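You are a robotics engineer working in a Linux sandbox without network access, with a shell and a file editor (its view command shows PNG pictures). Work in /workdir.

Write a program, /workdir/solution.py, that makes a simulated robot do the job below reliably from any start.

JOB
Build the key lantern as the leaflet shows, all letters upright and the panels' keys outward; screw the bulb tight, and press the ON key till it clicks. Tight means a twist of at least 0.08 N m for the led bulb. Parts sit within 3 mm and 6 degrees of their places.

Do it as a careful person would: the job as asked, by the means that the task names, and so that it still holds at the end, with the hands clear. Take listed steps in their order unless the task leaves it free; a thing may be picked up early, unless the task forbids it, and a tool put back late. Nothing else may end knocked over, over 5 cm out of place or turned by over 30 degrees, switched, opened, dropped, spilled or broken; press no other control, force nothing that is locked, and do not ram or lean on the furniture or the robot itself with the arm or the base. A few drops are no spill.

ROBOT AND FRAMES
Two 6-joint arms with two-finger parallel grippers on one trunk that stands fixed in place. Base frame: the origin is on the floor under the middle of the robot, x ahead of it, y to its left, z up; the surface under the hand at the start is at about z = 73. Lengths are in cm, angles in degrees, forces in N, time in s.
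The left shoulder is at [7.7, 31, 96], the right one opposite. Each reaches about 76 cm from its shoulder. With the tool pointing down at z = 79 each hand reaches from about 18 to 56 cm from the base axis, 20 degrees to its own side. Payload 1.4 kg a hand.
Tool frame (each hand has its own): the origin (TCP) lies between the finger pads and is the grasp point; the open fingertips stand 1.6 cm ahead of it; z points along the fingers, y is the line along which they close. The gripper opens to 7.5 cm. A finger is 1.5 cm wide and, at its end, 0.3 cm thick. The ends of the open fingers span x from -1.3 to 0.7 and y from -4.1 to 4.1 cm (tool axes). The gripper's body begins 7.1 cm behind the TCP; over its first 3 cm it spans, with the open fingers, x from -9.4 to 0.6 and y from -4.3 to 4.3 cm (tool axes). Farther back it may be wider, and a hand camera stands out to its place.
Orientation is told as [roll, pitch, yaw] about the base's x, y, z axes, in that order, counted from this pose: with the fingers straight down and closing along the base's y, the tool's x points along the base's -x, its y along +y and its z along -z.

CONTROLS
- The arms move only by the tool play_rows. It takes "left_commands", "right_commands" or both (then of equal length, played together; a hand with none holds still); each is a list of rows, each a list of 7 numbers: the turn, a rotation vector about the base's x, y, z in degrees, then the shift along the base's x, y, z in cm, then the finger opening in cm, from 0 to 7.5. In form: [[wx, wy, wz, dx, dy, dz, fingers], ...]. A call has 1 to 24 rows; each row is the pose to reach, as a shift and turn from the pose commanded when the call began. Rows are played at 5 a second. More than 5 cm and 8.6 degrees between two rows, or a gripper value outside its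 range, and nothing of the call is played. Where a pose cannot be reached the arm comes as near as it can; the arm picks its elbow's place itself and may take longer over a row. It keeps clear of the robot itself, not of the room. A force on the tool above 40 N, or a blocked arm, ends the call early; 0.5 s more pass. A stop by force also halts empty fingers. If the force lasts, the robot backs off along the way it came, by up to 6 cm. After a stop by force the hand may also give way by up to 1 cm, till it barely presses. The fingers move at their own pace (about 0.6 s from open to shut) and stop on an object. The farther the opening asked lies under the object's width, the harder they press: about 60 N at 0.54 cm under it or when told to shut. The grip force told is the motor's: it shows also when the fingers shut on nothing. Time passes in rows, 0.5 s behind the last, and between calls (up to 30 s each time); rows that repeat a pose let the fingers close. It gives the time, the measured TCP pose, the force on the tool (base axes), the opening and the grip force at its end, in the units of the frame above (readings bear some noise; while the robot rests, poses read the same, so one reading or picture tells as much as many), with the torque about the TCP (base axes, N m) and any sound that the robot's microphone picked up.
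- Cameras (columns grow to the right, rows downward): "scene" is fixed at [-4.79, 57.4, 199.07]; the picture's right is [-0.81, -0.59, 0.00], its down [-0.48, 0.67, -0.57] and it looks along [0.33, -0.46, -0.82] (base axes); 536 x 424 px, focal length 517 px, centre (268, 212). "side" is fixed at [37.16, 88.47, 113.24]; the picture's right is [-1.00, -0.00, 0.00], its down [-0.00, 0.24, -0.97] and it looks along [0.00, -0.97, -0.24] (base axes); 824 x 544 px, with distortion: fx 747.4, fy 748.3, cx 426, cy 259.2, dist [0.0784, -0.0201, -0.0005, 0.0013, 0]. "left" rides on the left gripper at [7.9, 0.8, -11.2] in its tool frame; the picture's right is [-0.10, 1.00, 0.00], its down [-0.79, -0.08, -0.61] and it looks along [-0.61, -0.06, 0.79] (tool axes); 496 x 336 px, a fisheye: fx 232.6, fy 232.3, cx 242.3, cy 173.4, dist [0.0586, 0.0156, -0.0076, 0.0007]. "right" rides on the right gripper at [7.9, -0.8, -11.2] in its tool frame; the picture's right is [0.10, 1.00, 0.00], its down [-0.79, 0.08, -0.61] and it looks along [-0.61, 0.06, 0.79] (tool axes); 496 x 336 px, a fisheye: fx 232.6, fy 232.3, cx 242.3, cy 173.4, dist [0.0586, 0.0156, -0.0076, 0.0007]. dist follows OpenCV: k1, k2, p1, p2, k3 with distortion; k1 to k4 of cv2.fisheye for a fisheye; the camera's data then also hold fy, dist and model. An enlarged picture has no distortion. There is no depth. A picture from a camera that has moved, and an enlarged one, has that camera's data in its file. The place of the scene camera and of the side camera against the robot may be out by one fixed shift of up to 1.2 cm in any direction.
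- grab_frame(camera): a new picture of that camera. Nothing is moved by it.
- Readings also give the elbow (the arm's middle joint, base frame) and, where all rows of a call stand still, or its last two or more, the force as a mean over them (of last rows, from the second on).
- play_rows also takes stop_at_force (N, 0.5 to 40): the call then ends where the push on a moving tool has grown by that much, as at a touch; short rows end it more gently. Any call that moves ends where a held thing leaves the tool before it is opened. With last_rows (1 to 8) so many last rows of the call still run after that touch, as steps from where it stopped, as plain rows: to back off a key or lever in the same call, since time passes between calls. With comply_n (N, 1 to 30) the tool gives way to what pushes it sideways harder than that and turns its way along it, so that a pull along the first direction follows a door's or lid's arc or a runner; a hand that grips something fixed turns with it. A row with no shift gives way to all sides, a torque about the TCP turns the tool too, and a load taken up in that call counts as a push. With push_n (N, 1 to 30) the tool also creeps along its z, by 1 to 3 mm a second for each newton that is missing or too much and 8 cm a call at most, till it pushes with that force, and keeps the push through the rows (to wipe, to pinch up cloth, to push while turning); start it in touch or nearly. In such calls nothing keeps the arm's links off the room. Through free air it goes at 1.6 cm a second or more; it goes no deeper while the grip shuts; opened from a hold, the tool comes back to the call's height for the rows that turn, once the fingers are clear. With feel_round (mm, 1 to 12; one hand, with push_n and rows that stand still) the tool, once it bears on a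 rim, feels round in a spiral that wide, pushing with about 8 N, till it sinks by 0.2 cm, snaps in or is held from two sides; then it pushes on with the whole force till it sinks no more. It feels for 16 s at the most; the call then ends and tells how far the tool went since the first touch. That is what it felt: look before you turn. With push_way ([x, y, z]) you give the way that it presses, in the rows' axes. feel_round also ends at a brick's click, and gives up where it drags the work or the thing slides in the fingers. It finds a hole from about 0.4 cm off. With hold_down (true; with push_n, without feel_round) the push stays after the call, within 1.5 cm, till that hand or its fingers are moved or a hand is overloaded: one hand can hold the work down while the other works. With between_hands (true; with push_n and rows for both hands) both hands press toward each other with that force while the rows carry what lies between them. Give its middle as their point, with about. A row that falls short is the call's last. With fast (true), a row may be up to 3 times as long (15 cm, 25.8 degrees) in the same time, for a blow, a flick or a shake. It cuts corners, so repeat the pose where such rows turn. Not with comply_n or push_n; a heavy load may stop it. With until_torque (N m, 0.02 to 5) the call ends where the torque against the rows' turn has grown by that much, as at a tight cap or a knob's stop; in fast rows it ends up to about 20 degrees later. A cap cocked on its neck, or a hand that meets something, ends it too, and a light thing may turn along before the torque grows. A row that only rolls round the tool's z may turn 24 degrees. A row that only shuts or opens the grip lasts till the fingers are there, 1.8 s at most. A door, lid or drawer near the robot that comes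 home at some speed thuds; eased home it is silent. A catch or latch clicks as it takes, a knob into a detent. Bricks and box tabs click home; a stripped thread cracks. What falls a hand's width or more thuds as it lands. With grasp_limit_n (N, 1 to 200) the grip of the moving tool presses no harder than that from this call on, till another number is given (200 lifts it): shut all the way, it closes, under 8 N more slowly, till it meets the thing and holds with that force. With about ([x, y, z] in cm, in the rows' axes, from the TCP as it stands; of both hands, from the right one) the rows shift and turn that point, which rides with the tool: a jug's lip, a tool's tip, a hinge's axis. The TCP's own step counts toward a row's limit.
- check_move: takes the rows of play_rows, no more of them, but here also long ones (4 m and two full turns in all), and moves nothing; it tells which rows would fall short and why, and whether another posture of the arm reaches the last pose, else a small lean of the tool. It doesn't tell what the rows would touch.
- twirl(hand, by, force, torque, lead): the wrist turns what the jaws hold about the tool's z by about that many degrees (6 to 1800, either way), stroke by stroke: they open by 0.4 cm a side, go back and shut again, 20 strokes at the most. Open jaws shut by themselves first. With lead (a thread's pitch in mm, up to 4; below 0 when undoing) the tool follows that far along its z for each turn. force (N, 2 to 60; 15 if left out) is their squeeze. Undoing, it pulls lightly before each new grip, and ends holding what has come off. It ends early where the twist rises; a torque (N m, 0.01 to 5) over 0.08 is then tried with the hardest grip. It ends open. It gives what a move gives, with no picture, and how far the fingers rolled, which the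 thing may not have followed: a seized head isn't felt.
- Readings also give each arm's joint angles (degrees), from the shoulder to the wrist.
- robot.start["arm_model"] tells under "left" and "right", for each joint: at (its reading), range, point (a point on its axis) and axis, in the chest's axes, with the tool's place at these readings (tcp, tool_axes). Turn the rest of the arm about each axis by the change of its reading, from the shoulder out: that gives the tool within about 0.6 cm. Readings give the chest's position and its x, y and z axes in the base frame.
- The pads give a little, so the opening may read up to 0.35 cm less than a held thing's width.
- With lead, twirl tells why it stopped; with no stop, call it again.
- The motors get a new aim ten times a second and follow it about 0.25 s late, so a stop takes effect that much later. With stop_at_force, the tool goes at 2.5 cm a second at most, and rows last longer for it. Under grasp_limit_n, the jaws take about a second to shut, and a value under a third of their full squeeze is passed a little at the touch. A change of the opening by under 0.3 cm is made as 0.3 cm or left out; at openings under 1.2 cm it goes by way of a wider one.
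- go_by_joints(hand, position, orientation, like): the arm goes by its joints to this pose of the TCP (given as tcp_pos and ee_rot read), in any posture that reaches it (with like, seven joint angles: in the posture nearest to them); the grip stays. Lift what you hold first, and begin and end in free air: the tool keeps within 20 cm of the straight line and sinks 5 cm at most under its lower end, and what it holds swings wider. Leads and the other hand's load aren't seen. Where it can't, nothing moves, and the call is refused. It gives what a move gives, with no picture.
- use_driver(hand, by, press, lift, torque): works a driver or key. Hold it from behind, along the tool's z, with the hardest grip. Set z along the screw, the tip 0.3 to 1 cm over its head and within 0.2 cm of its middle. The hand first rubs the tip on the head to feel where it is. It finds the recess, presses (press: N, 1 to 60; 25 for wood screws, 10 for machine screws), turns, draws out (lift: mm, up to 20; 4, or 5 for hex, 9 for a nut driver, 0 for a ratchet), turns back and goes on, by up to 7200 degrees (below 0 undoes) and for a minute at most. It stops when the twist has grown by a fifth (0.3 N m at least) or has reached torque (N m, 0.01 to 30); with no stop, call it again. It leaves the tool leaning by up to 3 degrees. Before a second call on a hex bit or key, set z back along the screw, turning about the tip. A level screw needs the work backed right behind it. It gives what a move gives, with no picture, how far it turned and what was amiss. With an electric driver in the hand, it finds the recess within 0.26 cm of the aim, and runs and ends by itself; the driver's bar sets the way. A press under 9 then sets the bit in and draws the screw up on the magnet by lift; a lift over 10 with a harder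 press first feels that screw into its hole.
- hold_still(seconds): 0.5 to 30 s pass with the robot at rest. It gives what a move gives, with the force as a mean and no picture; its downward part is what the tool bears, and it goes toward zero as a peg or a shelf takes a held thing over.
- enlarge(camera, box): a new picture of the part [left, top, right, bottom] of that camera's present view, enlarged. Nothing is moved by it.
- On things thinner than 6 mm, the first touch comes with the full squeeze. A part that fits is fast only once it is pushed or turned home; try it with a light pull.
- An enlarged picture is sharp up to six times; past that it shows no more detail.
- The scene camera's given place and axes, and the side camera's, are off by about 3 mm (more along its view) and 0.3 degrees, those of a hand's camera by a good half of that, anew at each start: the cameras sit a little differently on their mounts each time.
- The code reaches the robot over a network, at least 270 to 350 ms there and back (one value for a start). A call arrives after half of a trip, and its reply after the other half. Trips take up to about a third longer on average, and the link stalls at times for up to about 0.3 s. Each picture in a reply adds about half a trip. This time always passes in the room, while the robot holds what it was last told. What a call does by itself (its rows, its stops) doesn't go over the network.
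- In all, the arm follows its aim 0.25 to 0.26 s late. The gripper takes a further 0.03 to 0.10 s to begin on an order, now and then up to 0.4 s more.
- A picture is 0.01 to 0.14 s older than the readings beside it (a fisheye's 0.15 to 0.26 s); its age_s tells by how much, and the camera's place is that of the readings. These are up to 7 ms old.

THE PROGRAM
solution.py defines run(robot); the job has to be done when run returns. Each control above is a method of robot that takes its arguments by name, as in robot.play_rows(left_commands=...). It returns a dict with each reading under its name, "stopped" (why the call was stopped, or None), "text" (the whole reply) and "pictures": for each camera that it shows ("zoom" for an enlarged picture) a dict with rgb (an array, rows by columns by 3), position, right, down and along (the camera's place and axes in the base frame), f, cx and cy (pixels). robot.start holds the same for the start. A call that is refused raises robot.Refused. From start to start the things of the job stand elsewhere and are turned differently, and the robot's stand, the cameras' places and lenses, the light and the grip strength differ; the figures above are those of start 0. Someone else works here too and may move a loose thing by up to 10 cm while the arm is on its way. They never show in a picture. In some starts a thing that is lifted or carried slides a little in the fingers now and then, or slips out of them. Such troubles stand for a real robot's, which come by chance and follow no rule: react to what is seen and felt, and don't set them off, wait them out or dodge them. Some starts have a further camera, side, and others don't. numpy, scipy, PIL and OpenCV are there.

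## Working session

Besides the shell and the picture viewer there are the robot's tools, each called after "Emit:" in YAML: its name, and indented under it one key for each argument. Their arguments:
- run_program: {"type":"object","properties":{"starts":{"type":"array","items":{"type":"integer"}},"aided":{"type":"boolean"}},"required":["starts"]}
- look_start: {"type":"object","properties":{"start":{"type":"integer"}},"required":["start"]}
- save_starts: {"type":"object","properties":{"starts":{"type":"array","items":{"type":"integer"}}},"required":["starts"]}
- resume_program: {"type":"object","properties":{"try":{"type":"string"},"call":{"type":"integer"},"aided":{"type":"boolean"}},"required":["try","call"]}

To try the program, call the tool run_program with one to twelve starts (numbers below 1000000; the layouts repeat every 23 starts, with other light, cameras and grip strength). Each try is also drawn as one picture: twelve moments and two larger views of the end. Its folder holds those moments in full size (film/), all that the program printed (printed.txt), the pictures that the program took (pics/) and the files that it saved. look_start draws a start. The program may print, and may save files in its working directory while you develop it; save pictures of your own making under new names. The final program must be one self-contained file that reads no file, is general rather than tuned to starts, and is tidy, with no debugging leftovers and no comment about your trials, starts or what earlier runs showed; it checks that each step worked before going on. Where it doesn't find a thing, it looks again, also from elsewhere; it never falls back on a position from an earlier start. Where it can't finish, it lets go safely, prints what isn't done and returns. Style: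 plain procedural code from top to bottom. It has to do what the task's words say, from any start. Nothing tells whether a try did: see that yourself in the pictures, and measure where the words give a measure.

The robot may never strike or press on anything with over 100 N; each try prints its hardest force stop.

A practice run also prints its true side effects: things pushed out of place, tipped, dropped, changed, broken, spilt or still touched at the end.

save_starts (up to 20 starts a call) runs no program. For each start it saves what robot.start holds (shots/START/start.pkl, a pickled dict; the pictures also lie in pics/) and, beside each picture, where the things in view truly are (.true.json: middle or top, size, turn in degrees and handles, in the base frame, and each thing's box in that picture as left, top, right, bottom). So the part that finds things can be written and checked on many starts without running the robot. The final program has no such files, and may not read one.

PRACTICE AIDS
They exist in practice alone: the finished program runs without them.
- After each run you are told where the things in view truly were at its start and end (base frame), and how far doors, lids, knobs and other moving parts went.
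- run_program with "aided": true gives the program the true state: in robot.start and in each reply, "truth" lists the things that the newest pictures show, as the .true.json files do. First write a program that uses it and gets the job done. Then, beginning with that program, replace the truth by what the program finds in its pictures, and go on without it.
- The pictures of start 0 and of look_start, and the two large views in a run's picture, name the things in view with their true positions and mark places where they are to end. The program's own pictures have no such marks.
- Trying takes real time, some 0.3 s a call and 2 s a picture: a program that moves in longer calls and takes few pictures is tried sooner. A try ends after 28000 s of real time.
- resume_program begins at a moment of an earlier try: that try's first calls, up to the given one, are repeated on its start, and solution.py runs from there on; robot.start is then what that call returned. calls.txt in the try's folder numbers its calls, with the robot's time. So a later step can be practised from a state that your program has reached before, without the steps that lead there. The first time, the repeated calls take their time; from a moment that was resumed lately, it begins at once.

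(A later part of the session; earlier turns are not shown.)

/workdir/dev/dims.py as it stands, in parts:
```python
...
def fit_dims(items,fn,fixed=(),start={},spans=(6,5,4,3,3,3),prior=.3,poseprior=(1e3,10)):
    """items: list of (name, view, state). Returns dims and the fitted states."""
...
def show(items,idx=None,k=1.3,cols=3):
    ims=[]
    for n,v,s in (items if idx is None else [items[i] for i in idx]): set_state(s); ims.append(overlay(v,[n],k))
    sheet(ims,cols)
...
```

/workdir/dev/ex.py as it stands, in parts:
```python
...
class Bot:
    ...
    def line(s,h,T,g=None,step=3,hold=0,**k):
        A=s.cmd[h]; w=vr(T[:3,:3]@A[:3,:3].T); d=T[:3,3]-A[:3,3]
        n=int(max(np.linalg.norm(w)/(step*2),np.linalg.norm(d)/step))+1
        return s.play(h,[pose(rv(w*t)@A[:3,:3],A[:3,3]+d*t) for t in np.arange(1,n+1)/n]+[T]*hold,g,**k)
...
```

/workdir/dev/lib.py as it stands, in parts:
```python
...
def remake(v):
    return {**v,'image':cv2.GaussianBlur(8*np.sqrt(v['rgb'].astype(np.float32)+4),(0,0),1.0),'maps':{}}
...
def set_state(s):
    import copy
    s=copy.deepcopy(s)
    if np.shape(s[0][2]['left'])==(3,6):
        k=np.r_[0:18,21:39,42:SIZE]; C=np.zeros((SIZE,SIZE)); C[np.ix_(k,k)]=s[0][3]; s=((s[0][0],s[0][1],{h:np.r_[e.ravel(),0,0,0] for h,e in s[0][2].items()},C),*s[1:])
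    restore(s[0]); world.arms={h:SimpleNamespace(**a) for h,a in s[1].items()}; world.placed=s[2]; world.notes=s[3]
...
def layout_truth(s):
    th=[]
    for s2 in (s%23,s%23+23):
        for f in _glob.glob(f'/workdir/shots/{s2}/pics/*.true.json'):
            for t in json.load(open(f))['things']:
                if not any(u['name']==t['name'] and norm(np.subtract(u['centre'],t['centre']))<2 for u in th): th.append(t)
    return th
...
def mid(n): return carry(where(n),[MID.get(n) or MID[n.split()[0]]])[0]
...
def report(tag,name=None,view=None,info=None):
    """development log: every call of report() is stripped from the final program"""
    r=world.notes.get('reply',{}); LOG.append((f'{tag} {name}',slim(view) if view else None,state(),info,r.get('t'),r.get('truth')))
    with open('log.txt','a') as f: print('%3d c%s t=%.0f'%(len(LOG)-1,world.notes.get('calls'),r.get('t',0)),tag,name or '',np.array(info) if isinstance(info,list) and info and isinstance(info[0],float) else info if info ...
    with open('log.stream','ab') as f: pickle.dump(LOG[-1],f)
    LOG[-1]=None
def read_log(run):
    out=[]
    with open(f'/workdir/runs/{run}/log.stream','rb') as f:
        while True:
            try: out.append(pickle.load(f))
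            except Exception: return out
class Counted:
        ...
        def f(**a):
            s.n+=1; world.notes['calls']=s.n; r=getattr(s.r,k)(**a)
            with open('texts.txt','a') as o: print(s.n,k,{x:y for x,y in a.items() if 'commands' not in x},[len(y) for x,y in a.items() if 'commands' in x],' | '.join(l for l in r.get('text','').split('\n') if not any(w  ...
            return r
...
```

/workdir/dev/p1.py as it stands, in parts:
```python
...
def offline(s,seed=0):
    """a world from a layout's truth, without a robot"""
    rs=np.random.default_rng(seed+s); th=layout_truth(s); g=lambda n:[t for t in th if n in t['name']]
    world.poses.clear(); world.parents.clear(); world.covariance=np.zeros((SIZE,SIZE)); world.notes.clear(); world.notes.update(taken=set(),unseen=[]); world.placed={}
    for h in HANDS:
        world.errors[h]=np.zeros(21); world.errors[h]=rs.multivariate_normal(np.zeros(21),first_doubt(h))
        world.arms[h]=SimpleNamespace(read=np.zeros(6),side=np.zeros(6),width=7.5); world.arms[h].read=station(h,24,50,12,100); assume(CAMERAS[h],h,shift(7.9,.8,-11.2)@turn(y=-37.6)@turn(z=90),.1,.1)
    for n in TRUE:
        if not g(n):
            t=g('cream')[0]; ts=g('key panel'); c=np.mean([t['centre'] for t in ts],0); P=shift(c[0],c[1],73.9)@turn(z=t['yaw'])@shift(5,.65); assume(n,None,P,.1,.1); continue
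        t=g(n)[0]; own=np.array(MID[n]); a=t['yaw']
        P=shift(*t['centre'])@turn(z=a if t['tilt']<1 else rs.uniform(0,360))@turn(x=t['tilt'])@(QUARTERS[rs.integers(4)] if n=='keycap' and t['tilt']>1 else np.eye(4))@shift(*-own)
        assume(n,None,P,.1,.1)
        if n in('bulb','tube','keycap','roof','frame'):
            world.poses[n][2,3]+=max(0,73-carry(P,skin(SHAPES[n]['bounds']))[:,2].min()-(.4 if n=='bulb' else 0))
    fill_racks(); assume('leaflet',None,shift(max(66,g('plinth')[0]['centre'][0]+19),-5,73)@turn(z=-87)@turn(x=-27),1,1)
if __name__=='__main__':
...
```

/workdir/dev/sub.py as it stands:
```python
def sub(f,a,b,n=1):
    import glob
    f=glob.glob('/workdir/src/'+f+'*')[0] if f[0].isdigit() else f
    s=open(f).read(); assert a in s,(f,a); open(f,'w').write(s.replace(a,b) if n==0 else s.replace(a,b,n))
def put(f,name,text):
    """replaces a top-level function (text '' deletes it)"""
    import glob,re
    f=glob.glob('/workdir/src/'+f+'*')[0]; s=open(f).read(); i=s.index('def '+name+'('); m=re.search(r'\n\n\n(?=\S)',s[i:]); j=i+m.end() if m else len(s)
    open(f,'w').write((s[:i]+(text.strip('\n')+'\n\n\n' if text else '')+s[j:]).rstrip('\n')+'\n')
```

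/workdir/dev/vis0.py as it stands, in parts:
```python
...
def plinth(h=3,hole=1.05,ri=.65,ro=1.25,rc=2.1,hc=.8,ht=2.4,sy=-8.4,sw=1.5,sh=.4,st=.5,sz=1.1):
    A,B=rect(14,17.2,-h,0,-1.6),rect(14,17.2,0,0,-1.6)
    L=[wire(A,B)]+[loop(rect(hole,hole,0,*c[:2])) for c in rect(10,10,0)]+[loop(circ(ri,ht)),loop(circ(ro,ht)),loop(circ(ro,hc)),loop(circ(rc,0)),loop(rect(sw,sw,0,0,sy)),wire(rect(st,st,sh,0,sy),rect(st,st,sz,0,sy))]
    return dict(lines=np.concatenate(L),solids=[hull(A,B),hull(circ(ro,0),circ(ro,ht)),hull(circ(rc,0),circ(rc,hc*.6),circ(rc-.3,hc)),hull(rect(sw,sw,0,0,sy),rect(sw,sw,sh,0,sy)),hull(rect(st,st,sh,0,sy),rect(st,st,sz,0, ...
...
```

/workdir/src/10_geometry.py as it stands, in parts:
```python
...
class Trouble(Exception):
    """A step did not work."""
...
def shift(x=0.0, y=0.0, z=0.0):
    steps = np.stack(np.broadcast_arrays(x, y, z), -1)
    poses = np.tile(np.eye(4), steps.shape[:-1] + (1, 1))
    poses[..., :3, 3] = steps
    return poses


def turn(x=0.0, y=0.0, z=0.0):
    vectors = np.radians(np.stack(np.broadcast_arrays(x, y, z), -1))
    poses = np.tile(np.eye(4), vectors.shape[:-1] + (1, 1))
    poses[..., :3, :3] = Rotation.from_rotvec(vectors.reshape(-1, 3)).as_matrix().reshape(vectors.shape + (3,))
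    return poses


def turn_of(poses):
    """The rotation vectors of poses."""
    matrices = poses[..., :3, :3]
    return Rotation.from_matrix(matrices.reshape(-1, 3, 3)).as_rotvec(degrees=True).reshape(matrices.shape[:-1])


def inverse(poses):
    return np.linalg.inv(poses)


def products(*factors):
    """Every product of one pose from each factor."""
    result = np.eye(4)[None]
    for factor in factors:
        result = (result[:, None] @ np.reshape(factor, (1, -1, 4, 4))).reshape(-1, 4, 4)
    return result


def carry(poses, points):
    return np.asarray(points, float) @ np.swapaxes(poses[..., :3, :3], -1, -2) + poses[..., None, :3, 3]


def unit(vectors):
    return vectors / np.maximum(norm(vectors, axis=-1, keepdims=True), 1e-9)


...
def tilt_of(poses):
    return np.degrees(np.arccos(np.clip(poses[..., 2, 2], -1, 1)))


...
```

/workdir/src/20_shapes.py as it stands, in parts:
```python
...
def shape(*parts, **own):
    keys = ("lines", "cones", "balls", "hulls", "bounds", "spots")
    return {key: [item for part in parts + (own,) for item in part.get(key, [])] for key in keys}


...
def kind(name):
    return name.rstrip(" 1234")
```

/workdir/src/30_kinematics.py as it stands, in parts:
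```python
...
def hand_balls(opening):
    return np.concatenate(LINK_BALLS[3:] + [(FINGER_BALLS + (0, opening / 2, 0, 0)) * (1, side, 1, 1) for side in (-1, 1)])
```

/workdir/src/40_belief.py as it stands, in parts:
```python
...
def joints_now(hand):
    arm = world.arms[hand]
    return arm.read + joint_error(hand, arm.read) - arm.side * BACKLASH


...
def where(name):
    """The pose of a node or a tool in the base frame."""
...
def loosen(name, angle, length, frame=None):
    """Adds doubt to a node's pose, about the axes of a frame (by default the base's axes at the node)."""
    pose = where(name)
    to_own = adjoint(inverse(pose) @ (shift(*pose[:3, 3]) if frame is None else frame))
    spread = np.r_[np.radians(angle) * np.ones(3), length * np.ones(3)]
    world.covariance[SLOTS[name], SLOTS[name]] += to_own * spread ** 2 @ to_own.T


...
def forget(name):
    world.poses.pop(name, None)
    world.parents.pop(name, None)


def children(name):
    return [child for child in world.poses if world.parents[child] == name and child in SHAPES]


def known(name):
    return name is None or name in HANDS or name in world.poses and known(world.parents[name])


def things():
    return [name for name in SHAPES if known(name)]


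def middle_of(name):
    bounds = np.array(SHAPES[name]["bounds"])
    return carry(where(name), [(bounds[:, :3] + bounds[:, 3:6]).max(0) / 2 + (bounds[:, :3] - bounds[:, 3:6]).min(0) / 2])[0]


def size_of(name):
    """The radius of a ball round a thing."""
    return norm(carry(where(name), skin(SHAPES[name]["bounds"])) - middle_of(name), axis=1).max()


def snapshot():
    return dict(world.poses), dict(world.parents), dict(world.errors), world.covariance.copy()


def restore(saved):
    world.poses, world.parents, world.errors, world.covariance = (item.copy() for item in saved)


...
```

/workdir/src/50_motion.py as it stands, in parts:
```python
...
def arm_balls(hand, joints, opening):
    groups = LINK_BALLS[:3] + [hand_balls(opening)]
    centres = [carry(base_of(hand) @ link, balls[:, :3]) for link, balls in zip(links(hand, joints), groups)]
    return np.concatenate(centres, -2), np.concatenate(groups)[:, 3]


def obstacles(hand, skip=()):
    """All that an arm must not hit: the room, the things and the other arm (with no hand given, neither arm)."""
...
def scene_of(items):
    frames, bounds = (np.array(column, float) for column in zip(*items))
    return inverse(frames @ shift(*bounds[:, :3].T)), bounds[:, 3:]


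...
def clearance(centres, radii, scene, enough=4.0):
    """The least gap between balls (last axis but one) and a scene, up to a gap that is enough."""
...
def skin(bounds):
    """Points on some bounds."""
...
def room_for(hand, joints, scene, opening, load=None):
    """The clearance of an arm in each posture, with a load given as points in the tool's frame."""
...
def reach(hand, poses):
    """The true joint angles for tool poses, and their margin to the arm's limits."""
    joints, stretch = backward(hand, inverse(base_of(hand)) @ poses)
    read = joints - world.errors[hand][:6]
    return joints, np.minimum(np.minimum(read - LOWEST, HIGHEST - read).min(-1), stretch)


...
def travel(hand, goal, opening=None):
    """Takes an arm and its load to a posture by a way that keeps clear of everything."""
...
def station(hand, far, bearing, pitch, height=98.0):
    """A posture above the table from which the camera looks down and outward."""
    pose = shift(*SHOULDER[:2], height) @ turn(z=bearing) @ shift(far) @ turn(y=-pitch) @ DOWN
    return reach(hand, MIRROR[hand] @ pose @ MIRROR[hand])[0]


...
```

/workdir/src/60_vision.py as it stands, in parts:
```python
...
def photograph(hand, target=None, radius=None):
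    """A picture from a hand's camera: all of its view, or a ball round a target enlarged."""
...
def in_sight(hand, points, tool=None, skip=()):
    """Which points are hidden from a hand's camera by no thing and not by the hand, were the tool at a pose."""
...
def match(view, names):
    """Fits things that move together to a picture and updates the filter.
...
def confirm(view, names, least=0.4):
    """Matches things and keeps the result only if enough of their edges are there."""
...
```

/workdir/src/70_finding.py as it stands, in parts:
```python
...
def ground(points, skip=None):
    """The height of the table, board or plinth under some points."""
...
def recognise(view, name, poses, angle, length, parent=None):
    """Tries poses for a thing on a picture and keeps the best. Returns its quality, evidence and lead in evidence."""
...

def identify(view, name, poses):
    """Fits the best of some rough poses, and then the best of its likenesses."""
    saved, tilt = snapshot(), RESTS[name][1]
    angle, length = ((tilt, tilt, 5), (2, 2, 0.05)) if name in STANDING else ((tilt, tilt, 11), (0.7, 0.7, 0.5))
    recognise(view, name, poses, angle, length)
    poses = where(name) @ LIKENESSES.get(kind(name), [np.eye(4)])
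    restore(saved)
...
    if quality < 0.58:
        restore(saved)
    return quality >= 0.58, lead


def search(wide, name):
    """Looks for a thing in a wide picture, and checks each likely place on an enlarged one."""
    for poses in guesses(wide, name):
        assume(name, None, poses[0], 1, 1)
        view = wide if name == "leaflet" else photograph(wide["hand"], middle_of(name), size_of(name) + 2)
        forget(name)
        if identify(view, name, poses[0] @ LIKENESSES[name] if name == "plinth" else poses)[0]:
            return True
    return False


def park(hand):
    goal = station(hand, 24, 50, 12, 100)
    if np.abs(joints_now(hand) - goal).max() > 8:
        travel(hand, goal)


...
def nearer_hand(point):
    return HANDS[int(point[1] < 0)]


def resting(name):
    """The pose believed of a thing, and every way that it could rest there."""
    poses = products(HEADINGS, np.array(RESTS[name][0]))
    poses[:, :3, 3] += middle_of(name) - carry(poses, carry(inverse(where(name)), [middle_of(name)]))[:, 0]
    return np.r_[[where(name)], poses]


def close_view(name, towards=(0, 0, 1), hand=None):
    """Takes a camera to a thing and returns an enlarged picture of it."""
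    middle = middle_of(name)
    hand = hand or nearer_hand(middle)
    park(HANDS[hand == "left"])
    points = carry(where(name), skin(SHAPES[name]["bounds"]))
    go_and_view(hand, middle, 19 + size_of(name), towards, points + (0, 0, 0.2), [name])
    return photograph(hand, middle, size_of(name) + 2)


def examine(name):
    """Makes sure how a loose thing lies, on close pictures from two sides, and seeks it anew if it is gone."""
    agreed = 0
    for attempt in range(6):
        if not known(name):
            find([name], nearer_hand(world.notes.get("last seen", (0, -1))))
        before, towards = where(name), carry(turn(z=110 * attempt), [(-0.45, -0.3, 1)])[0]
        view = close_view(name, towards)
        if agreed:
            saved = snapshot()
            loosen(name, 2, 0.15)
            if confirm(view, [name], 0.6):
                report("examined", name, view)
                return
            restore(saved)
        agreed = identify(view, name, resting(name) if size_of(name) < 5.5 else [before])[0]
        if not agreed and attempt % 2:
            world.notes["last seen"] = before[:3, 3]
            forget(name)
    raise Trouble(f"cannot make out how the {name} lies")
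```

View /workdir/m.png

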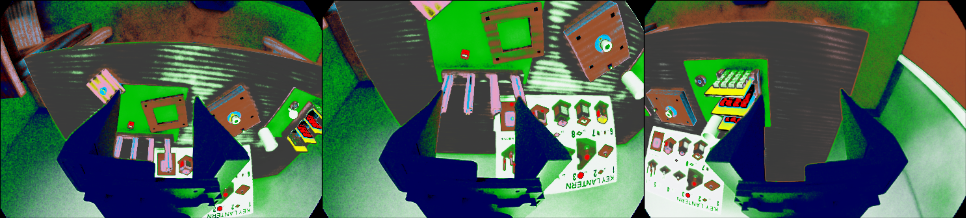

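```bash
cd /workdir/dev; python - <<'E'
from sub import *
put('70','identify','''
def identify(view, name, poses):
    """Fits the best of some rough poses, and then the best of its likenesses. Returns the quality, or 0 for no fit."""
    saved, tilt = snapshot(), RESTS[name][1]
    angle, length = ((tilt, tilt, 5), (2, 2, 0.05)) if name in STANDING else ((tilt, tilt, 11), (0.7, 0.7, 0.5))
    recognise(view, name, poses, angle, length)
    poses = where(name) @ LIKENESSES.get(kind(name), [np.eye(4)])
    restore(saved)
    quality, evidence, lead = recognise(view, name, poses, np.minimum(angle, 5), length)
    report("identify", name, view, [quality, evidence, lead])
    if quality < 0.58 or evidence < min(1.5 * size_of(name), 25) + 9 * len(children(name)) * (name != "plinth"):
        restore(saved)
        return 0.0
    return quality
''')
sub('70','else poses)[0]:','else poses):')
put('70','find','''
def review(view):
    """Fits every standing or lying thing that a picture shows."""
    for name in things():
        if world.parents[name] is None and name != "leaflet":
            confirm(view, [name] + children(name), 0.6)


def find(names, first="right"):
    """Looks over the table with both hands, from other places each round, until the things are found."""
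    world.notes["unseen"] = [(shift(), (50, 0, 81, 25, 70, 8, 0))] if set(names) & set(STANDING) else []
    for attempt in range(5):
        for hand in sorted(HANDS, key=lambda hand: hand != first):
            for far, bearing, pitch in STATIONS + random.normal(size=STATIONS.shape) * (2, 12, 0) * (attempt > 1):
                if all(map(known, names)):
                    break
                park(HANDS[hand == "left"])
                travel(hand, station(hand, far, bearing, pitch), 7.5 * (attempt % 3 < 2))
                view = photograph(hand)
                review(view)
                report("wide", hand, view)
                for name in names:
                    if not known(name) and (name in STANDING or all(map(known, SUPPORTS))):
                        search(view, name)
    world.notes["unseen"] = []
    missing = [name for name in names if not known(name)]
    if missing:
        raise Trouble("cannot find the " + ", ".join(missing))
''')
put('70','close_view','''
def close_view(name, towards=(0, 0, 1), hand=None):
    """Takes a camera to a thing and returns an enlarged picture of it."""
    middle = middle_of(name)
    hand = hand or nearer_hand(middle)
    park(HANDS[hand == "left"])
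    points = carry(where(name), skin(SHAPES[name]["bounds"]))
    go_and_view(hand, middle, 19 + size_of(name), towards, points + unit(points - middle) * 0.5 + (0, 0, 0.5), [name])
    return photograph(hand, middle, size_of(name) + 2.5)
''')
put('70','examine','''
def examine(name):
    """Makes sure on a close picture how a loose thing lies, and seeks it anew if it is gone."""
    for attempt in range(8):
        middle = middle_of(name)
        view = close_view(name, carry(turn(z=110 * attempt), [(-0.35, -0.25, 1)])[0])
        quality = identify(view, name, resting(name) if size_of(name) < 5.5 else [where(name)])
        if quality > 0.72 - 0.03 * attempt:
            review(view)
            return
        if not quality and attempt % 2:
            forget(name)
            if not search(photograph(view["hand"]), name):
                find([name], nearer_hand(middle))
    raise Trouble(f"cannot make out how the {name} lies")
''')
put('60','go_and_view','''
def go_and_view(hand, target, distance, towards, points, skip=()):
    """Takes a hand's camera to where it sees a target and most of some points, from about a direction."""
    count, towards, now = 6000, unit(np.array(towards, float)), joints_now(hand)
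    out = unit(towards + random.normal(size=(count, 3)) * 0.5)
    aside = unit(np.cross(out, random.normal(size=(count, 3))))
    rays = shift(*(target + out * distance * random.uniform(0.9, 1.35, (count, 1))).T)
    rays[:, :3, :3] = np.stack([np.cross(out, aside), aside, -out], -1)
    tools = rays @ turn(y=random.uniform(12, 19, count)) @ turn(x=random.uniform(-12, 12, count))
    tools = tools @ shift(*-world.poses[CAMERAS[hand]][:3, 3])
    joints, margin = reach(hand, tools)
    costs = np.degrees(np.arccos(out @ towards)) + 0.25 * np.abs(joints - now).max(1)
    order = np.argsort(costs)
    order = order[margin[order] > 5]
    order = order[room_for(hand, joints[order], obstacles(hand), 7.5) > 3][:60] if len(order) else order
    if not len(order):
        raise Trouble(f"the {hand} camera finds no place to look from")
    best = min(order, key=lambda index: costs[index] - 150 * in_sight(hand, points, tools[index], skip).mean())
    travel(hand, joints[best], 7.5)
''')
E
cat > ../src/80_planning.py <<'E'

# ---------------------------------------------------------------- choosing grips and places

def pinches(name, width, points, spins, tilts, depths, gaps, force, leans=(np.eye(4),)):
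    """Tool poses on a thing. Its points lie at a depth along the fingers, which tilt about their closing line.

    A hand may also come leaning against such a pose, and the thing then turns into line as it is taken.
    """
    poses = products(points, turn(z=spins), turn(y=-np.asarray(tilts)), DOWN, shift(z=-np.asarray(depths)))
    costs = np.resize(8 * (np.asarray(depths) - depths[0]), len(poses))
    balls, own = hand_balls(width + 0.3), scene_of([(shift(), item) for item in SHAPES[name]["bounds"]])
    free = clearance(carry(poses, balls[:, :3]), balls[:, 3], own) > (-1 if name == "bulb" else 0.1)
    return SimpleNamespace(width=width, force=force, poses=poses[free], costs=costs[free], gaps=gaps, leans=np.array(leans))


FLIPS = turn(x=[0, 180])
GRIPS = {
    "plinth": pinches("plinth", 2.6, shift(z=1.55), range(0, 360, 20), (0, 10, 20), (1.1,), (0.9,), 200),
    "keycap": pinches("keycap", 1.8, shift(z=0.7), range(0, 360, 90), range(-80, 110, 8), (1.1, 1.35), (0.7, 0.4), 30,
                      products(turn(x=(0, -10, 10, -20, 20)), turn(z=(0, -12, 12, -24, 24)))),
    "bulb": pinches("bulb", 3.5, products(turn(z=range(0, 360, 15)), turn(x=(0, -20, 20, -40, 40))), (0,), range(-90, 110, 12),
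                    (0.4,), (0.9, 0.5), 25),
    "tube": pinches("tube", 5.0, products(FLIPS, shift(z=(2.6, 1))), range(0, 360, 15), range(-30, 100, 10), (0,), (1.1, 0.6), 25,
                    turn(z=(0, -12, 12, -22, 22))),
    "post": pinches("post 1", 1.8, shift(z=(9.7, 8.9)), range(0, 360, 90), range(-30, 95, 6), (0.3, 1.0), (0.8,), 50,
                    turn(x=(0, -4, 4, -8, 8))),
    "panel": pinches("panel 1", 0.41, shift((-2.4, -1.2, 0, 1.2, 2.4), 0, 9.9), (0, 180), range(-30, 66, 5), (0.6, 1.1), (0.8,), 50,
                     turn(x=(0, -3, 3, -6, 6, -9, 9))),
    "frame": pinches("frame", 2.7, products(QUARTERS, shift((-1.5, 0, 1.5), 4.95, 0.7)), (0, 180), range(-14, 50, 7), (1.15, 1.4),
                     (0.8, 0.5), 200),
    "roof": pinches("roof", 1.8, shift(z=2.05), range(0, 360, 15), range(-16, 50, 8), (0.8, 1.1), (0.8,), 50)}

# How high the hand waits over a thing, and lifts it; and from how high the thing is lowered into its place.
RISES = {"plinth": (2.5, 2.5), "keycap": (2.5, 2.5), "bulb": (4, 3), "tube": (4, 8), "post": (4, 3.2),
         "panel": (3.8, 13), "frame": (2.5, 2.5), "roof": (2.5, 2.5)}

# Where the parts sit on the plinth.
SEATS = {"keycap": shift(*SWITCH, 0.5)[None], "bulb": products(shift(z=5.3), turn(z=range(0, 360, 20))),
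         "tube": products(shift(z=4), turn(z=range(0, 360, 20)), FLIPS), "post": products(QUARTERS, shift(-5, -5)),
         "panel": products(QUARTERS, shift(y=-5)), "frame": products(shift(z=11.2), QUARTERS),
         "roof": products(shift(z=12.4), QUARTERS)}


def efforts(hand, tools, rise, opening=None, scene=None):
    """How hard it is for an arm to have its tool at each pose and a rise above it."""
    costs = np.full(tools.shape[:-2], np.inf)
    likely = (tools[..., 2, 2] < -0.05) & (np.abs(tools[..., 2, 1]) < 0.56)
    tools = tools[likely]
    (low, margin), (high, other) = reach(hand, tools), reach(hand, shift(z=rise) @ tools)
    margin = np.minimum(margin, other)
    found = np.where(margin > 2, 50 * np.exp(-np.abs(margin) / 7) + 0.15 * tilt_of(tools @ DOWN), np.inf)
    for joints in (low, high) if scene else ():
        possible = np.isfinite(found)
        if possible.any():
            centres, radii = arm_balls(hand, joints[possible], opening)
            room = clearance(centres, radii * 1.12, scene, 1.5)
            found[possible] += np.where(room > 0.05, 25 * np.exp(-np.abs(room) / 0.4), np.inf)
    costs[likely] = found + 20 * np.abs(tools[:, 2, 1])
    return costs


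def takings(name, hand, scene):
    """For each grip, the least cost of taking a thing where it is, and the tool's pose on it and opening for that."""
    grips, rise = GRIPS[kind(name)], RISES[kind(name)][0]
    ways = [(lean, gap) for lean in grips.leans for gap in grips.gaps if gap == grips.gaps[0] or np.trace(lean) > 3.95]
    costs = np.array([efforts(hand, where(name) @ grips.poses @ lean, rise, grips.width + 2 * gap, scene)
                      + 6 * norm(turn_of(lean)) ** 0.6 + 30 * (grips.gaps[0] - gap) for lean, gap in ways])
    leans, gaps = (np.array(column)[costs.argmin(0)] for column in zip(*ways))
    return costs.min(0) + grips.costs, grips.poses @ leans, grips.width + 2 * gaps


def settings(name, hand, poses, held, rise, scene=None):
    """The costs of letting go of a thing at each pose, held by each grip."""
    grips = GRIPS[kind(name)]
    return efforts(hand, poses[:, None] @ held, rise, grips.width + 2 * grips.gaps[-1], scene)


def on_table(points, inset=0.0):
    """Whether points lie among the boards and the plinth, where the table is sure to be."""
    corners = [carry(where(name), skin(SHAPES[name]["bounds"][:1]))[:, :2] for name in SUPPORTS]
    planes = ConvexHull(np.concatenate(corners)).equations
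    return (points[..., :2] @ planes[:, :2].T + planes[:, 2] < -inset).all(-1)


def free_places(name, poses, gap):
    """Sets resting poses down on what is under them, and tells which are level there and clear of all else."""
    points = carry(poses, skin(SHAPES[name]["bounds"]))
    heights = ground(points + unit(points - points.mean(1, keepdims=True)) * 0.8, name)
    points[..., 2] += heights.max(1, keepdims=True)
    others = scene_of([(where(other), bounds) for other in things() if other != name for bounds in SHAPES[other]["bounds"][other in SUPPORTS[1:]:]])
    free = (clearance(points, 0.0, others) > gap) & (np.ptp(heights, axis=1) == 0) & on_table(points.mean(1), min(size_of(name), 5))
    return shift(z=heights.max(1)) @ poses, free


def stopovers(name, count=150):
    """Poses in which a thing can be let go on its way, and those into which it then settles."""
    rests = np.array(RESTS[name][0])
    rests = {"keycap": np.r_[rests[[0] * 6], rests[1] @ QUARTERS], "tube": products(rests[[0, 0, 3]], FLIPS)}.get(name, rests[:1])
    x, y, yaw, spin = random.uniform((28, -50, 0, 0), (56, 40, 360, 360), (4000, 4)).T
    settled = shift(x, y) @ turn(z=yaw) @ rests[random.integers(len(rests), size=4000)] @ turn(z=spin * (name in ("bulb", "tube")))
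    settled, free = free_places(name, settled, 2.5)
    settled, points = settled[free][:count], skin(SHAPES[name]["bounds"])
    axes = QUARTERS[random.integers(4, size=len(settled))]
    leans = random.choice((0, 1), len(settled)) * {"keycap": 25, "tube": 18}.get(name, 0) * (np.abs(settled[:, 2, 2]) > 0.9)
    poses = settled @ axes @ turn(x=leans) @ inverse(axes)
    poses[:, 2, 3] += carry(settled, points)[..., 2].min(1) - carry(poses, points)[..., 2].min(1)
    return poses, settled


def waypoints(name, goals, scene):
    """Stopovers for a thing, each with the cost of bringing it from there to a goal in one or two moves."""
    grips, (lift, rise) = GRIPS[kind(name)], RISES[kind(name)]
    poses, settled = stopovers(name)
    held = grips.poses[random.permutation(len(grips.poses))[:250]]
    take = np.array([settings(name, hand, settled, held, lift, scene) for hand in HANDS])
    leave = np.array([settings(name, hand, poses, held, lift, scene) for hand in HANDS])
    finish = np.array([settings(name, hand, goals, held, rise, scene).min(0) for hand in HANDS])
    costs = 40 + (take + finish[:, None]).min((0, 2))
    onward = (leave + costs[:, None]).min(1, initial=np.inf)
    return poses, settled, np.minimum(costs, 60 + (take + onward[:, None]).min((0, 2)))


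def plan_pick(name, goals, enough=70):
    """The hand, its pose on a thing and its opening that bring the thing to a goal most easily, maybe by stopovers."""
    scene, (lift, rise), held = obstacles(None, [name]), RISES[kind(name)], GRIPS[kind(name)].poses
    options, stops = [(hand, *takings(name, hand, scene)) for hand in HANDS], None
    best = SimpleNamespace(cost=np.inf)
    for detour in (False, True):
        if detour and best.cost > enough:
            stops = waypoints(name, goals, scene)
        for hand, costs, tools, openings in options:
            able = np.argsort(costs)[:min(np.isfinite(costs).sum(), 300)]
            totals = costs[able] + onward_costs(name, hand, held[able], goals, stops, scene).min(0, initial=np.inf)
            if totals.min(initial=np.inf) < best.cost:
                grip = able[totals.argmin()]
                best = SimpleNamespace(cost=totals.min(), hand=hand, tool=tools[grip], held=held[grip], opening=openings[grip], stops=stops)
    if not np.isfinite(best.cost):
        raise Trouble(f"no way to bring the {name} to its place")
    return best


def onward_costs(name, hand, held, goals, stops, scene):
    """The costs of going on to each goal and then to each stopover, for each grip."""
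    lift, rise = RISES[kind(name)]
    costs = [settings(name, hand, goals, held, rise, scene)]
    if stops:
        costs.append(settings(name, hand, stops[0], held, lift, scene) + stops[2][:, None])
    return np.concatenate(costs)
E
cat > p4.py <<'E'
from p1 import *
def load(s):
    if s in (1,2,3,5,6,13): set_state(read_log(f'021_start{s}')[-1][2]); world.notes['unseen']=[]
    else: offline(s)
if __name__=='__main__':
  print({k:len(g.poses) for k,g in GRIPS.items()})
  for s in range(23):
    load(s); line=''; t=time.time()
    for n in ('plinth','keycap','bulb','tube',*POSTS,*PANELS,'frame','roof'):
        sc=obstacles(None,[n]); c=[takings(n,h,sc)[0].min() for h in HANDS]
        line+=' %s %s'%(n[:2]+n[-1]*(n!=kind(n)),'%s%2.0f'%('lr'[np.argmin(c)],min(c)) if np.isfinite(min(c)) else 'XXX')
    print('%2d'%s,line,'%.1fs'%(time.time()-t))
E
sed -i "s/^    fill_racks(); assume('leaflet'/    B={b:where(b) for b in SUPPORTS[1:]}; fill_racks(); [assume(b,None,P,.1,.1) for b,P in B.items()]; assume('leaflet'/" p1.py; python p4.py
```

```text
{'plinth': 54, 'keycap': 192, 'bulb': 2040, 'tube': 1248, 'post': 336, 'panel': 400, 'frame': 472, 'roof': 432}
 0  pl r 1 ke r22 bu l14 tu l 7 po1 r 6 po2 r 7 po3 r 7 po4 r 8 pa1 l 3 pa2 l 3 pa3 l 4 pa4 l20 fr r10 ro r 1 0.7s
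 1  pl r 2 ke XXX bu l 7 tu r11 po1 r 6 po2 r 7 po3 r 7 po4 r 8 pa1 l 2 pa2 l 3 pa3 l 6 pa4 l35 fr r 3 ro r 2 0.7s
 2  pl r 3 ke XXX bu l 5 tu l 4 po1 r 4 po2 r 4 po3 r 4 po4 r 4 pa1 l 2 pa2 l 2 pa3 l 3 pa4 l 4 fr r13 ro r 2 0.7s
 3  pl r 2 ke r89 bu l12 tu l 2 po1 r 5 po2 r 5 po3 r 6 po4 r 7 pa1 l 2 pa2 l 2 pa3 l 3 pa4 l 5 fr r 5 ro r 2 0.8s
 4  pl l 6 ke r70 bu l11 tu l 5 po1 r 5 po2 r 5 po3 r 5 po4 r 5 pa1 l 3 pa2 l 3 pa3 l 3 pa4 l 7 fr r 3 ro r 1 0.7s
 5  pl r 4 ke XXX bu l 6 tu l20 po1 r 6 po2 r 6 po3 r 6 po4 r 7 pa1 l 2 pa2 l 3 pa3 l 3 pa4 l11 fr r 9 ro r 2 0.7s
 6  pl r 2 ke XXX bu l14 tu l48 po1 r 7 po2 r 7 po3 r 7 po4 r 8 pa1 l 3 pa2 l 3 pa3 l 7 pa4 l36 fr r12 ro r 2 0.6s
 7  pl r 4 ke XXX bu l16 tu l 2 po1 r 5 po2 r 5 po3 r 5 po4 r 5 pa1 l 3 pa2 l 3 pa3 l 5 pa4 l 8 fr r10 ro r 1 0.7s
 8  pl r 2 ke r11 bu l10 tu l 9 po1 r 7 po2 r 7 po3 r 7 po4 r 7 pa1 l 3 pa2 l 6 pa3 l15 pa4 l43 fr r10 ro r 1 0.6s
 9  pl r 1 ke r30 bu l11 tu r 6 po1 r 3 po2 r 4 po3 r 5 po4 r 6 pa1 l 3 pa2 l 3 pa3 l 3 pa4 l 4 fr r10 ro r 1 0.8s
10  pl r 3 ke r29 bu l14 tu l 7 po1 r 8 po2 r 8 po3 r 8 po4 r 9 pa1 l 3 pa2 l 4 pa3 l11 pa4 l42 fr r 2 ro r 3 0.6s
11  pl r 4 ke r19 bu l10 tu l 6 po1 r 8 po2 r 8 po3 r 8 po4 r 9 pa1 l 3 pa2 l 4 pa3 l12 pa4 l53 fr r 3 ro r 2 0.6s
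12  pl r 4 ke r26 bu XXX tu l 1 po1 r 5 po2 r 5 po3 r 5 po4 r 6 pa1 l 2 pa2 l 3 pa3 l 3 pa4 l 5 fr r 3 ro r 1 0.7s
13  pl r 2 ke XXX bu XXX tu l 6 po1 r 5 po2 r 6 po3 r 8 po4 r 9 pa1 l 2 pa2 l 3 pa3 l 4 pa4 l15 fr r 7 ro r 4 0.7s
14  pl r 4 ke r74 bu l 7 tu l 2 po1 r 5 po2 r 4 po3 r 4 po4 r 5 pa1 l 3 pa2 l 3 pa3 l 4 pa4 l 7 fr r 9 ro r 2 0.7s
15  pl r 3 ke r26 bu l 9 tu XXX po1 r 6 po2 r 7 po3 r 7 po4 r 8 pa1 l 3 pa2 l 4 pa3 l 6 pa4 r20 fr r 2 ro r 2 0.7s
16  pl r 3 ke r26 bu l13 tu l 1 po1 r 4 po2 r 4 po3 r 5 po4 r 5 pa1 l 2 pa2 l 3 pa3 l 3 pa4 l 6 fr r 2 ro r 2 0.7s
17  pl r 2 ke r76 bu l 8 tu l 4 po1 r 4 po2 r 4 po3 r 5 po4 r 6 pa1 l 2 pa2 l 3 pa3 l 3 pa4 l 5 fr r10 ro r 1 0.9s
18  pl l 4 ke r53 bu l 8 tu l 2 po1 r 5 po2 r 4 po3 r 4 po4 r 4 pa1 l 3 pa2 l 3 pa3 l 5 pa4 l13 fr r10 ro r 1 0.7s
19  pl r 2 ke r83 bu l18 tu l 7 po1 r 4 po2 r 5 po3 r 6 po4 r 7 pa1 l 3 pa2 l 3 pa3 l 5 pa4 l 7 fr r 3 ro r 2 0.7s
20  pl r 5 ke r11 bu l10 tu l 5 po1 r 6 po2 r 5 po3 r 6 po4 r 6 pa1 l 3 pa2 l 3 pa3 l 5 pa4 l27 fr r 2 ro r 1 0.7s
21  pl l 2 ke r11 bu l10 tu l 1 po1 r 4 po2 r 4 po3 r 4 po4 r 4 pa1 l 2 pa2 l 2 pa3 l 2 pa4 l 3 fr r 2 ro r 1 0.8s
22  pl r 4 ke r27 bu l28 tu l 7 po1 r 8 po2 r 8 po3 r 8 po4 r 8 pa1 l 4 pa2 l 7 pa3 l22 pa4 l59 fr r10 ro r 1 0.6s
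```

```bash
cd /workdir/dev; cat > s1.py <<'E'
from lib import *
import lib
for n in ('keycap','roof','frame','tube','bulb'):
    R=[]
    for run in sorted(os.listdir('../runs')):
        if run[:3]!='021' or run.endswith(('15','19')): continue
        s=int(run.split('start')[1]); t=[t for t in layout_truth(s) if n in t['name']][0]
        for e in read_log(run):
            if e[0]==f'examined {n}':
                set_state(e[2]); v=remake(e[1]); C=where(CAMERAS[v['hand']]); world.covariance*=0; loosen(n,3,1.); q=match(v,[n])[0]; q=match(v,[n])[0]
                R.append(((C[2,3]-t['centre'][2])/(C[2,3]-mid(n)[2]),t['tilt'],q))
    print(n,t['size'],' '.join('%.3f(t%d q%.2f)'%r for r in R))
E
python s1.py; cat dims.py | head -41 | cut -c1-220
```

```text
keycap [1.8, 1.8, 1.4] 0.977(t0 q0.79) 0.964(t0 q0.82) 0.964(t93 q0.81) 0.967(t0 q0.86) 0.980(t0 q0.83) 0.970(t0 q0.76)
roof [8.2, 8.2, 3.3] 1.011(t14 q0.75) 1.011(t9 q0.88) 1.002(t12 q0.77) 1.017(t0 q0.80) 1.019(t0 q0.79) 1.010(t0 q0.83)
frame [12.6, 12.6, 1.2] 0.997(t0 q0.75) 1.010(t0 q0.84) 0.996(t0 q0.81) 1.000(t0 q0.79) 1.004(t0 q0.76) 0.998(t0 q0.76)
tube [5.0, 5.0, 8.0] 1.006(t60 q0.84) 1.001(t13 q0.89) 1.007(t0 q0.91) 1.009(t0 q0.95) 1.005(t57 q0.80) 1.006(t90 q0.94)
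bulb [3.5, 3.5, 5.8] 1.010(t73 q0.76) 0.998(t74 q0.84) 1.019(t73 q0.69) 1.005(t73 q0.79) 1.011(t74 q0.75) 1.004(t74 q0.80)
from lib import *
import lib, inspect
def samples(v,n):
    pose=in_camera(v,n); eye=inverse(pose)[:3,3]; lines=outlines(SHAPES[n],eye)
    ends=project(v,carry(pose,lines.reshape(-1,3))).reshape(-1,2,2); px=norm(ends[:,1]-ends[:,0],axis=1)
    cnt=np.clip(np.ceil(px/5),1,150).astype(int)*(px>2); idx=np.repeat(np.arange(len(lines)),cnt)
    sh=(np.arange(len(idx))-np.repeat(np.cumsum(cnt)-cnt,cnt)+.5)/cnt[idx]; sp=(lines[:,1]-lines[:,0])[idx]; P=lines[idx,0]+sh[:,None]*sp
    seen=carry(pose,P); at=project(v,seen); keep=(seen[:,2]>3)&(at>4).all(1)&(at<np.array(v['rgb'].shape[1::-1])-4).all(1)
    keep[keep]=in_sight(v['hand'],carry(where(n),P[keep]))
    return P[keep],unit(sp[keep]),(norm(sp,axis=1)/cnt[idx])[keep],idx[keep],sh[keep],eye
def fit_dims(items,fn,fixed=(),start={},spans=(6,5,4,3,3,3),prior=.3,poseprior=(1e3,10)):
    """items: list of (name, view, state). Returns dims and the fitted states."""
    dims={k:p.default for k,p in inspect.signature(fn).parameters.items()}; dims.update(start); d0=dict(dims); free=[k for k in dims if k not in fixed]
    items=[[n,remake(v),s] for n,v,s in items]
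    for span in spans:
        base=fn(**dims); var=[fn(**{**dims,k:dims[k]+1e-3}) for k in free]
        H=np.eye(len(free))/prior**2; g=np.array([d0[k]-dims[k] for k in free])/prior**2; back=[]; qs=[]
        for it in items:
            n,v,s=it; set_state(s); SHAPES[n]=base; P,D,Ln,idx,sh,eye=samples(v,n)
            at,no,mo=imaged(v,in_camera(v,n),P,D); sl=np.einsum('ni,nij->nj',no,mo); off,sure=nearest_edges(v,at,no,span)
            noise=.35**2+.01**2*(sl[:,3:]**2).sum(1); w=sure*Ln/.5/noise/(1+off**2/(noise+(span/5)**2)); qs.append((sure*np.exp(-off**2/(2*noise+1.5))).mean())
            B=[]
            for f in var:
                l=outlines(f,eye)
                B.append((((l[idx,0]+sh[:,None]*(l[idx,1]-l[idx,0]))-P)*sl[:,3:]).sum(1)/1e-3 if len(l)==len(outlines(base,eye)) else 0*off)
            B=np.array(B).T; A=sl.T*w@sl+np.diag([poseprior[0]]*3+[poseprior[1]]*3); AB=sl.T*w@B; a=sl.T@(w*off)
            H+=B.T*w@B-AB.T@np.linalg.solve(A,AB); g+=B.T@(w*off)-AB.T@np.linalg.solve(A,a); back.append((A,AB,a))
        d=np.linalg.solve(H,g)
        for k,x in zip(free,d): dims[k]+=x
        for it,(A,AB,a) in zip(items,back):
            set_state(it[2]); world.poses[it[0]]=world.poses[it[0]]@twisted(np.linalg.solve(A,a-AB@d)); it[2]=state()
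    sd=np.sqrt(np.diag(np.linalg.inv(H)))
    print(fn.__name__,'q %.2f'%np.mean(qs),', '.join('%s=%.3f(%.3f)'%(k,dims[k],s) for k,s in zip(free,sd)))
    for it in items: SHAPES[it[0]]=fn(**dims)
    return dims,items
def show(items,idx=None,k=1.3,cols=3):
    ims=[]
    for n,v,s in (items if idx is None else [items[i] for i in idx]): set_state(s); ims.append(overlay(v,[n],k))
    sheet(ims,cols)
def logged(prefix,runs=('018_start0','018_start23'),least=.4):
    return [(l[0],l[1],l[2]) for r in runs for l in pickle.load(open(f'/workdir/runs/{r}/log.pkl','rb')) if (l[0]==prefix or (l[0][:-2]==prefix)) and l[4]>least]
```

```bash
cd /workdir/dev; cat > s2.py <<'E'
from dims import *
def items(n): return [(n,e[1],e[2]) for run in sorted(os.listdir('../runs')) if run[:3]=='021' and not run.endswith('19') for e in read_log(run) if e[0]==f'examined {n}']
k=1.75/1.8; d={p:v.default*k for p,v in inspect.signature(keycap_shape).parameters.items()}
it=items('keycap'); 
for x in it:
    set_state(x[2]); C=where(CAMERAS[x[1]['hand']])[:3,3]; world.poses['keycap'][:3,3]=C+(world.poses['keycap'][:3,3]-C)*k; x[2][0][0]['keycap']=world.poses['keycap']
fit_dims(it,keycap_shape,fixed=('side',),start=d,spans=(5,4,3,3,3),prior=.1)
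D,it=fit_dims(items('roof'),roof_shape,fixed=('side',),start={'side':8.24},spans=(5,4,3,3,3),prior=.15); show(it,[0,3,5],.85)
E
python s2.py
```

```text
keycap_shape q 0.81 waist=0.925(0.009), top=1.485(0.004), height=1.369(0.009), mouth=0.846(0.100), tall=0.643(0.007), o_x=-0.313(0.004), o_wide=0.617(0.008), n_x=0.328(0.003), n_wide=0.516(0.006), pen=0.124(0.003)
roof_shape q 0.80 edge=0.339(0.010), top=7.629(0.003), height=0.669(0.009), plug=7.000(0.150), depth=0.700(0.150), stem=0.510(0.008), neck=1.529(0.015), knob=0.903(0.002), crown=2.613(0.012)
```

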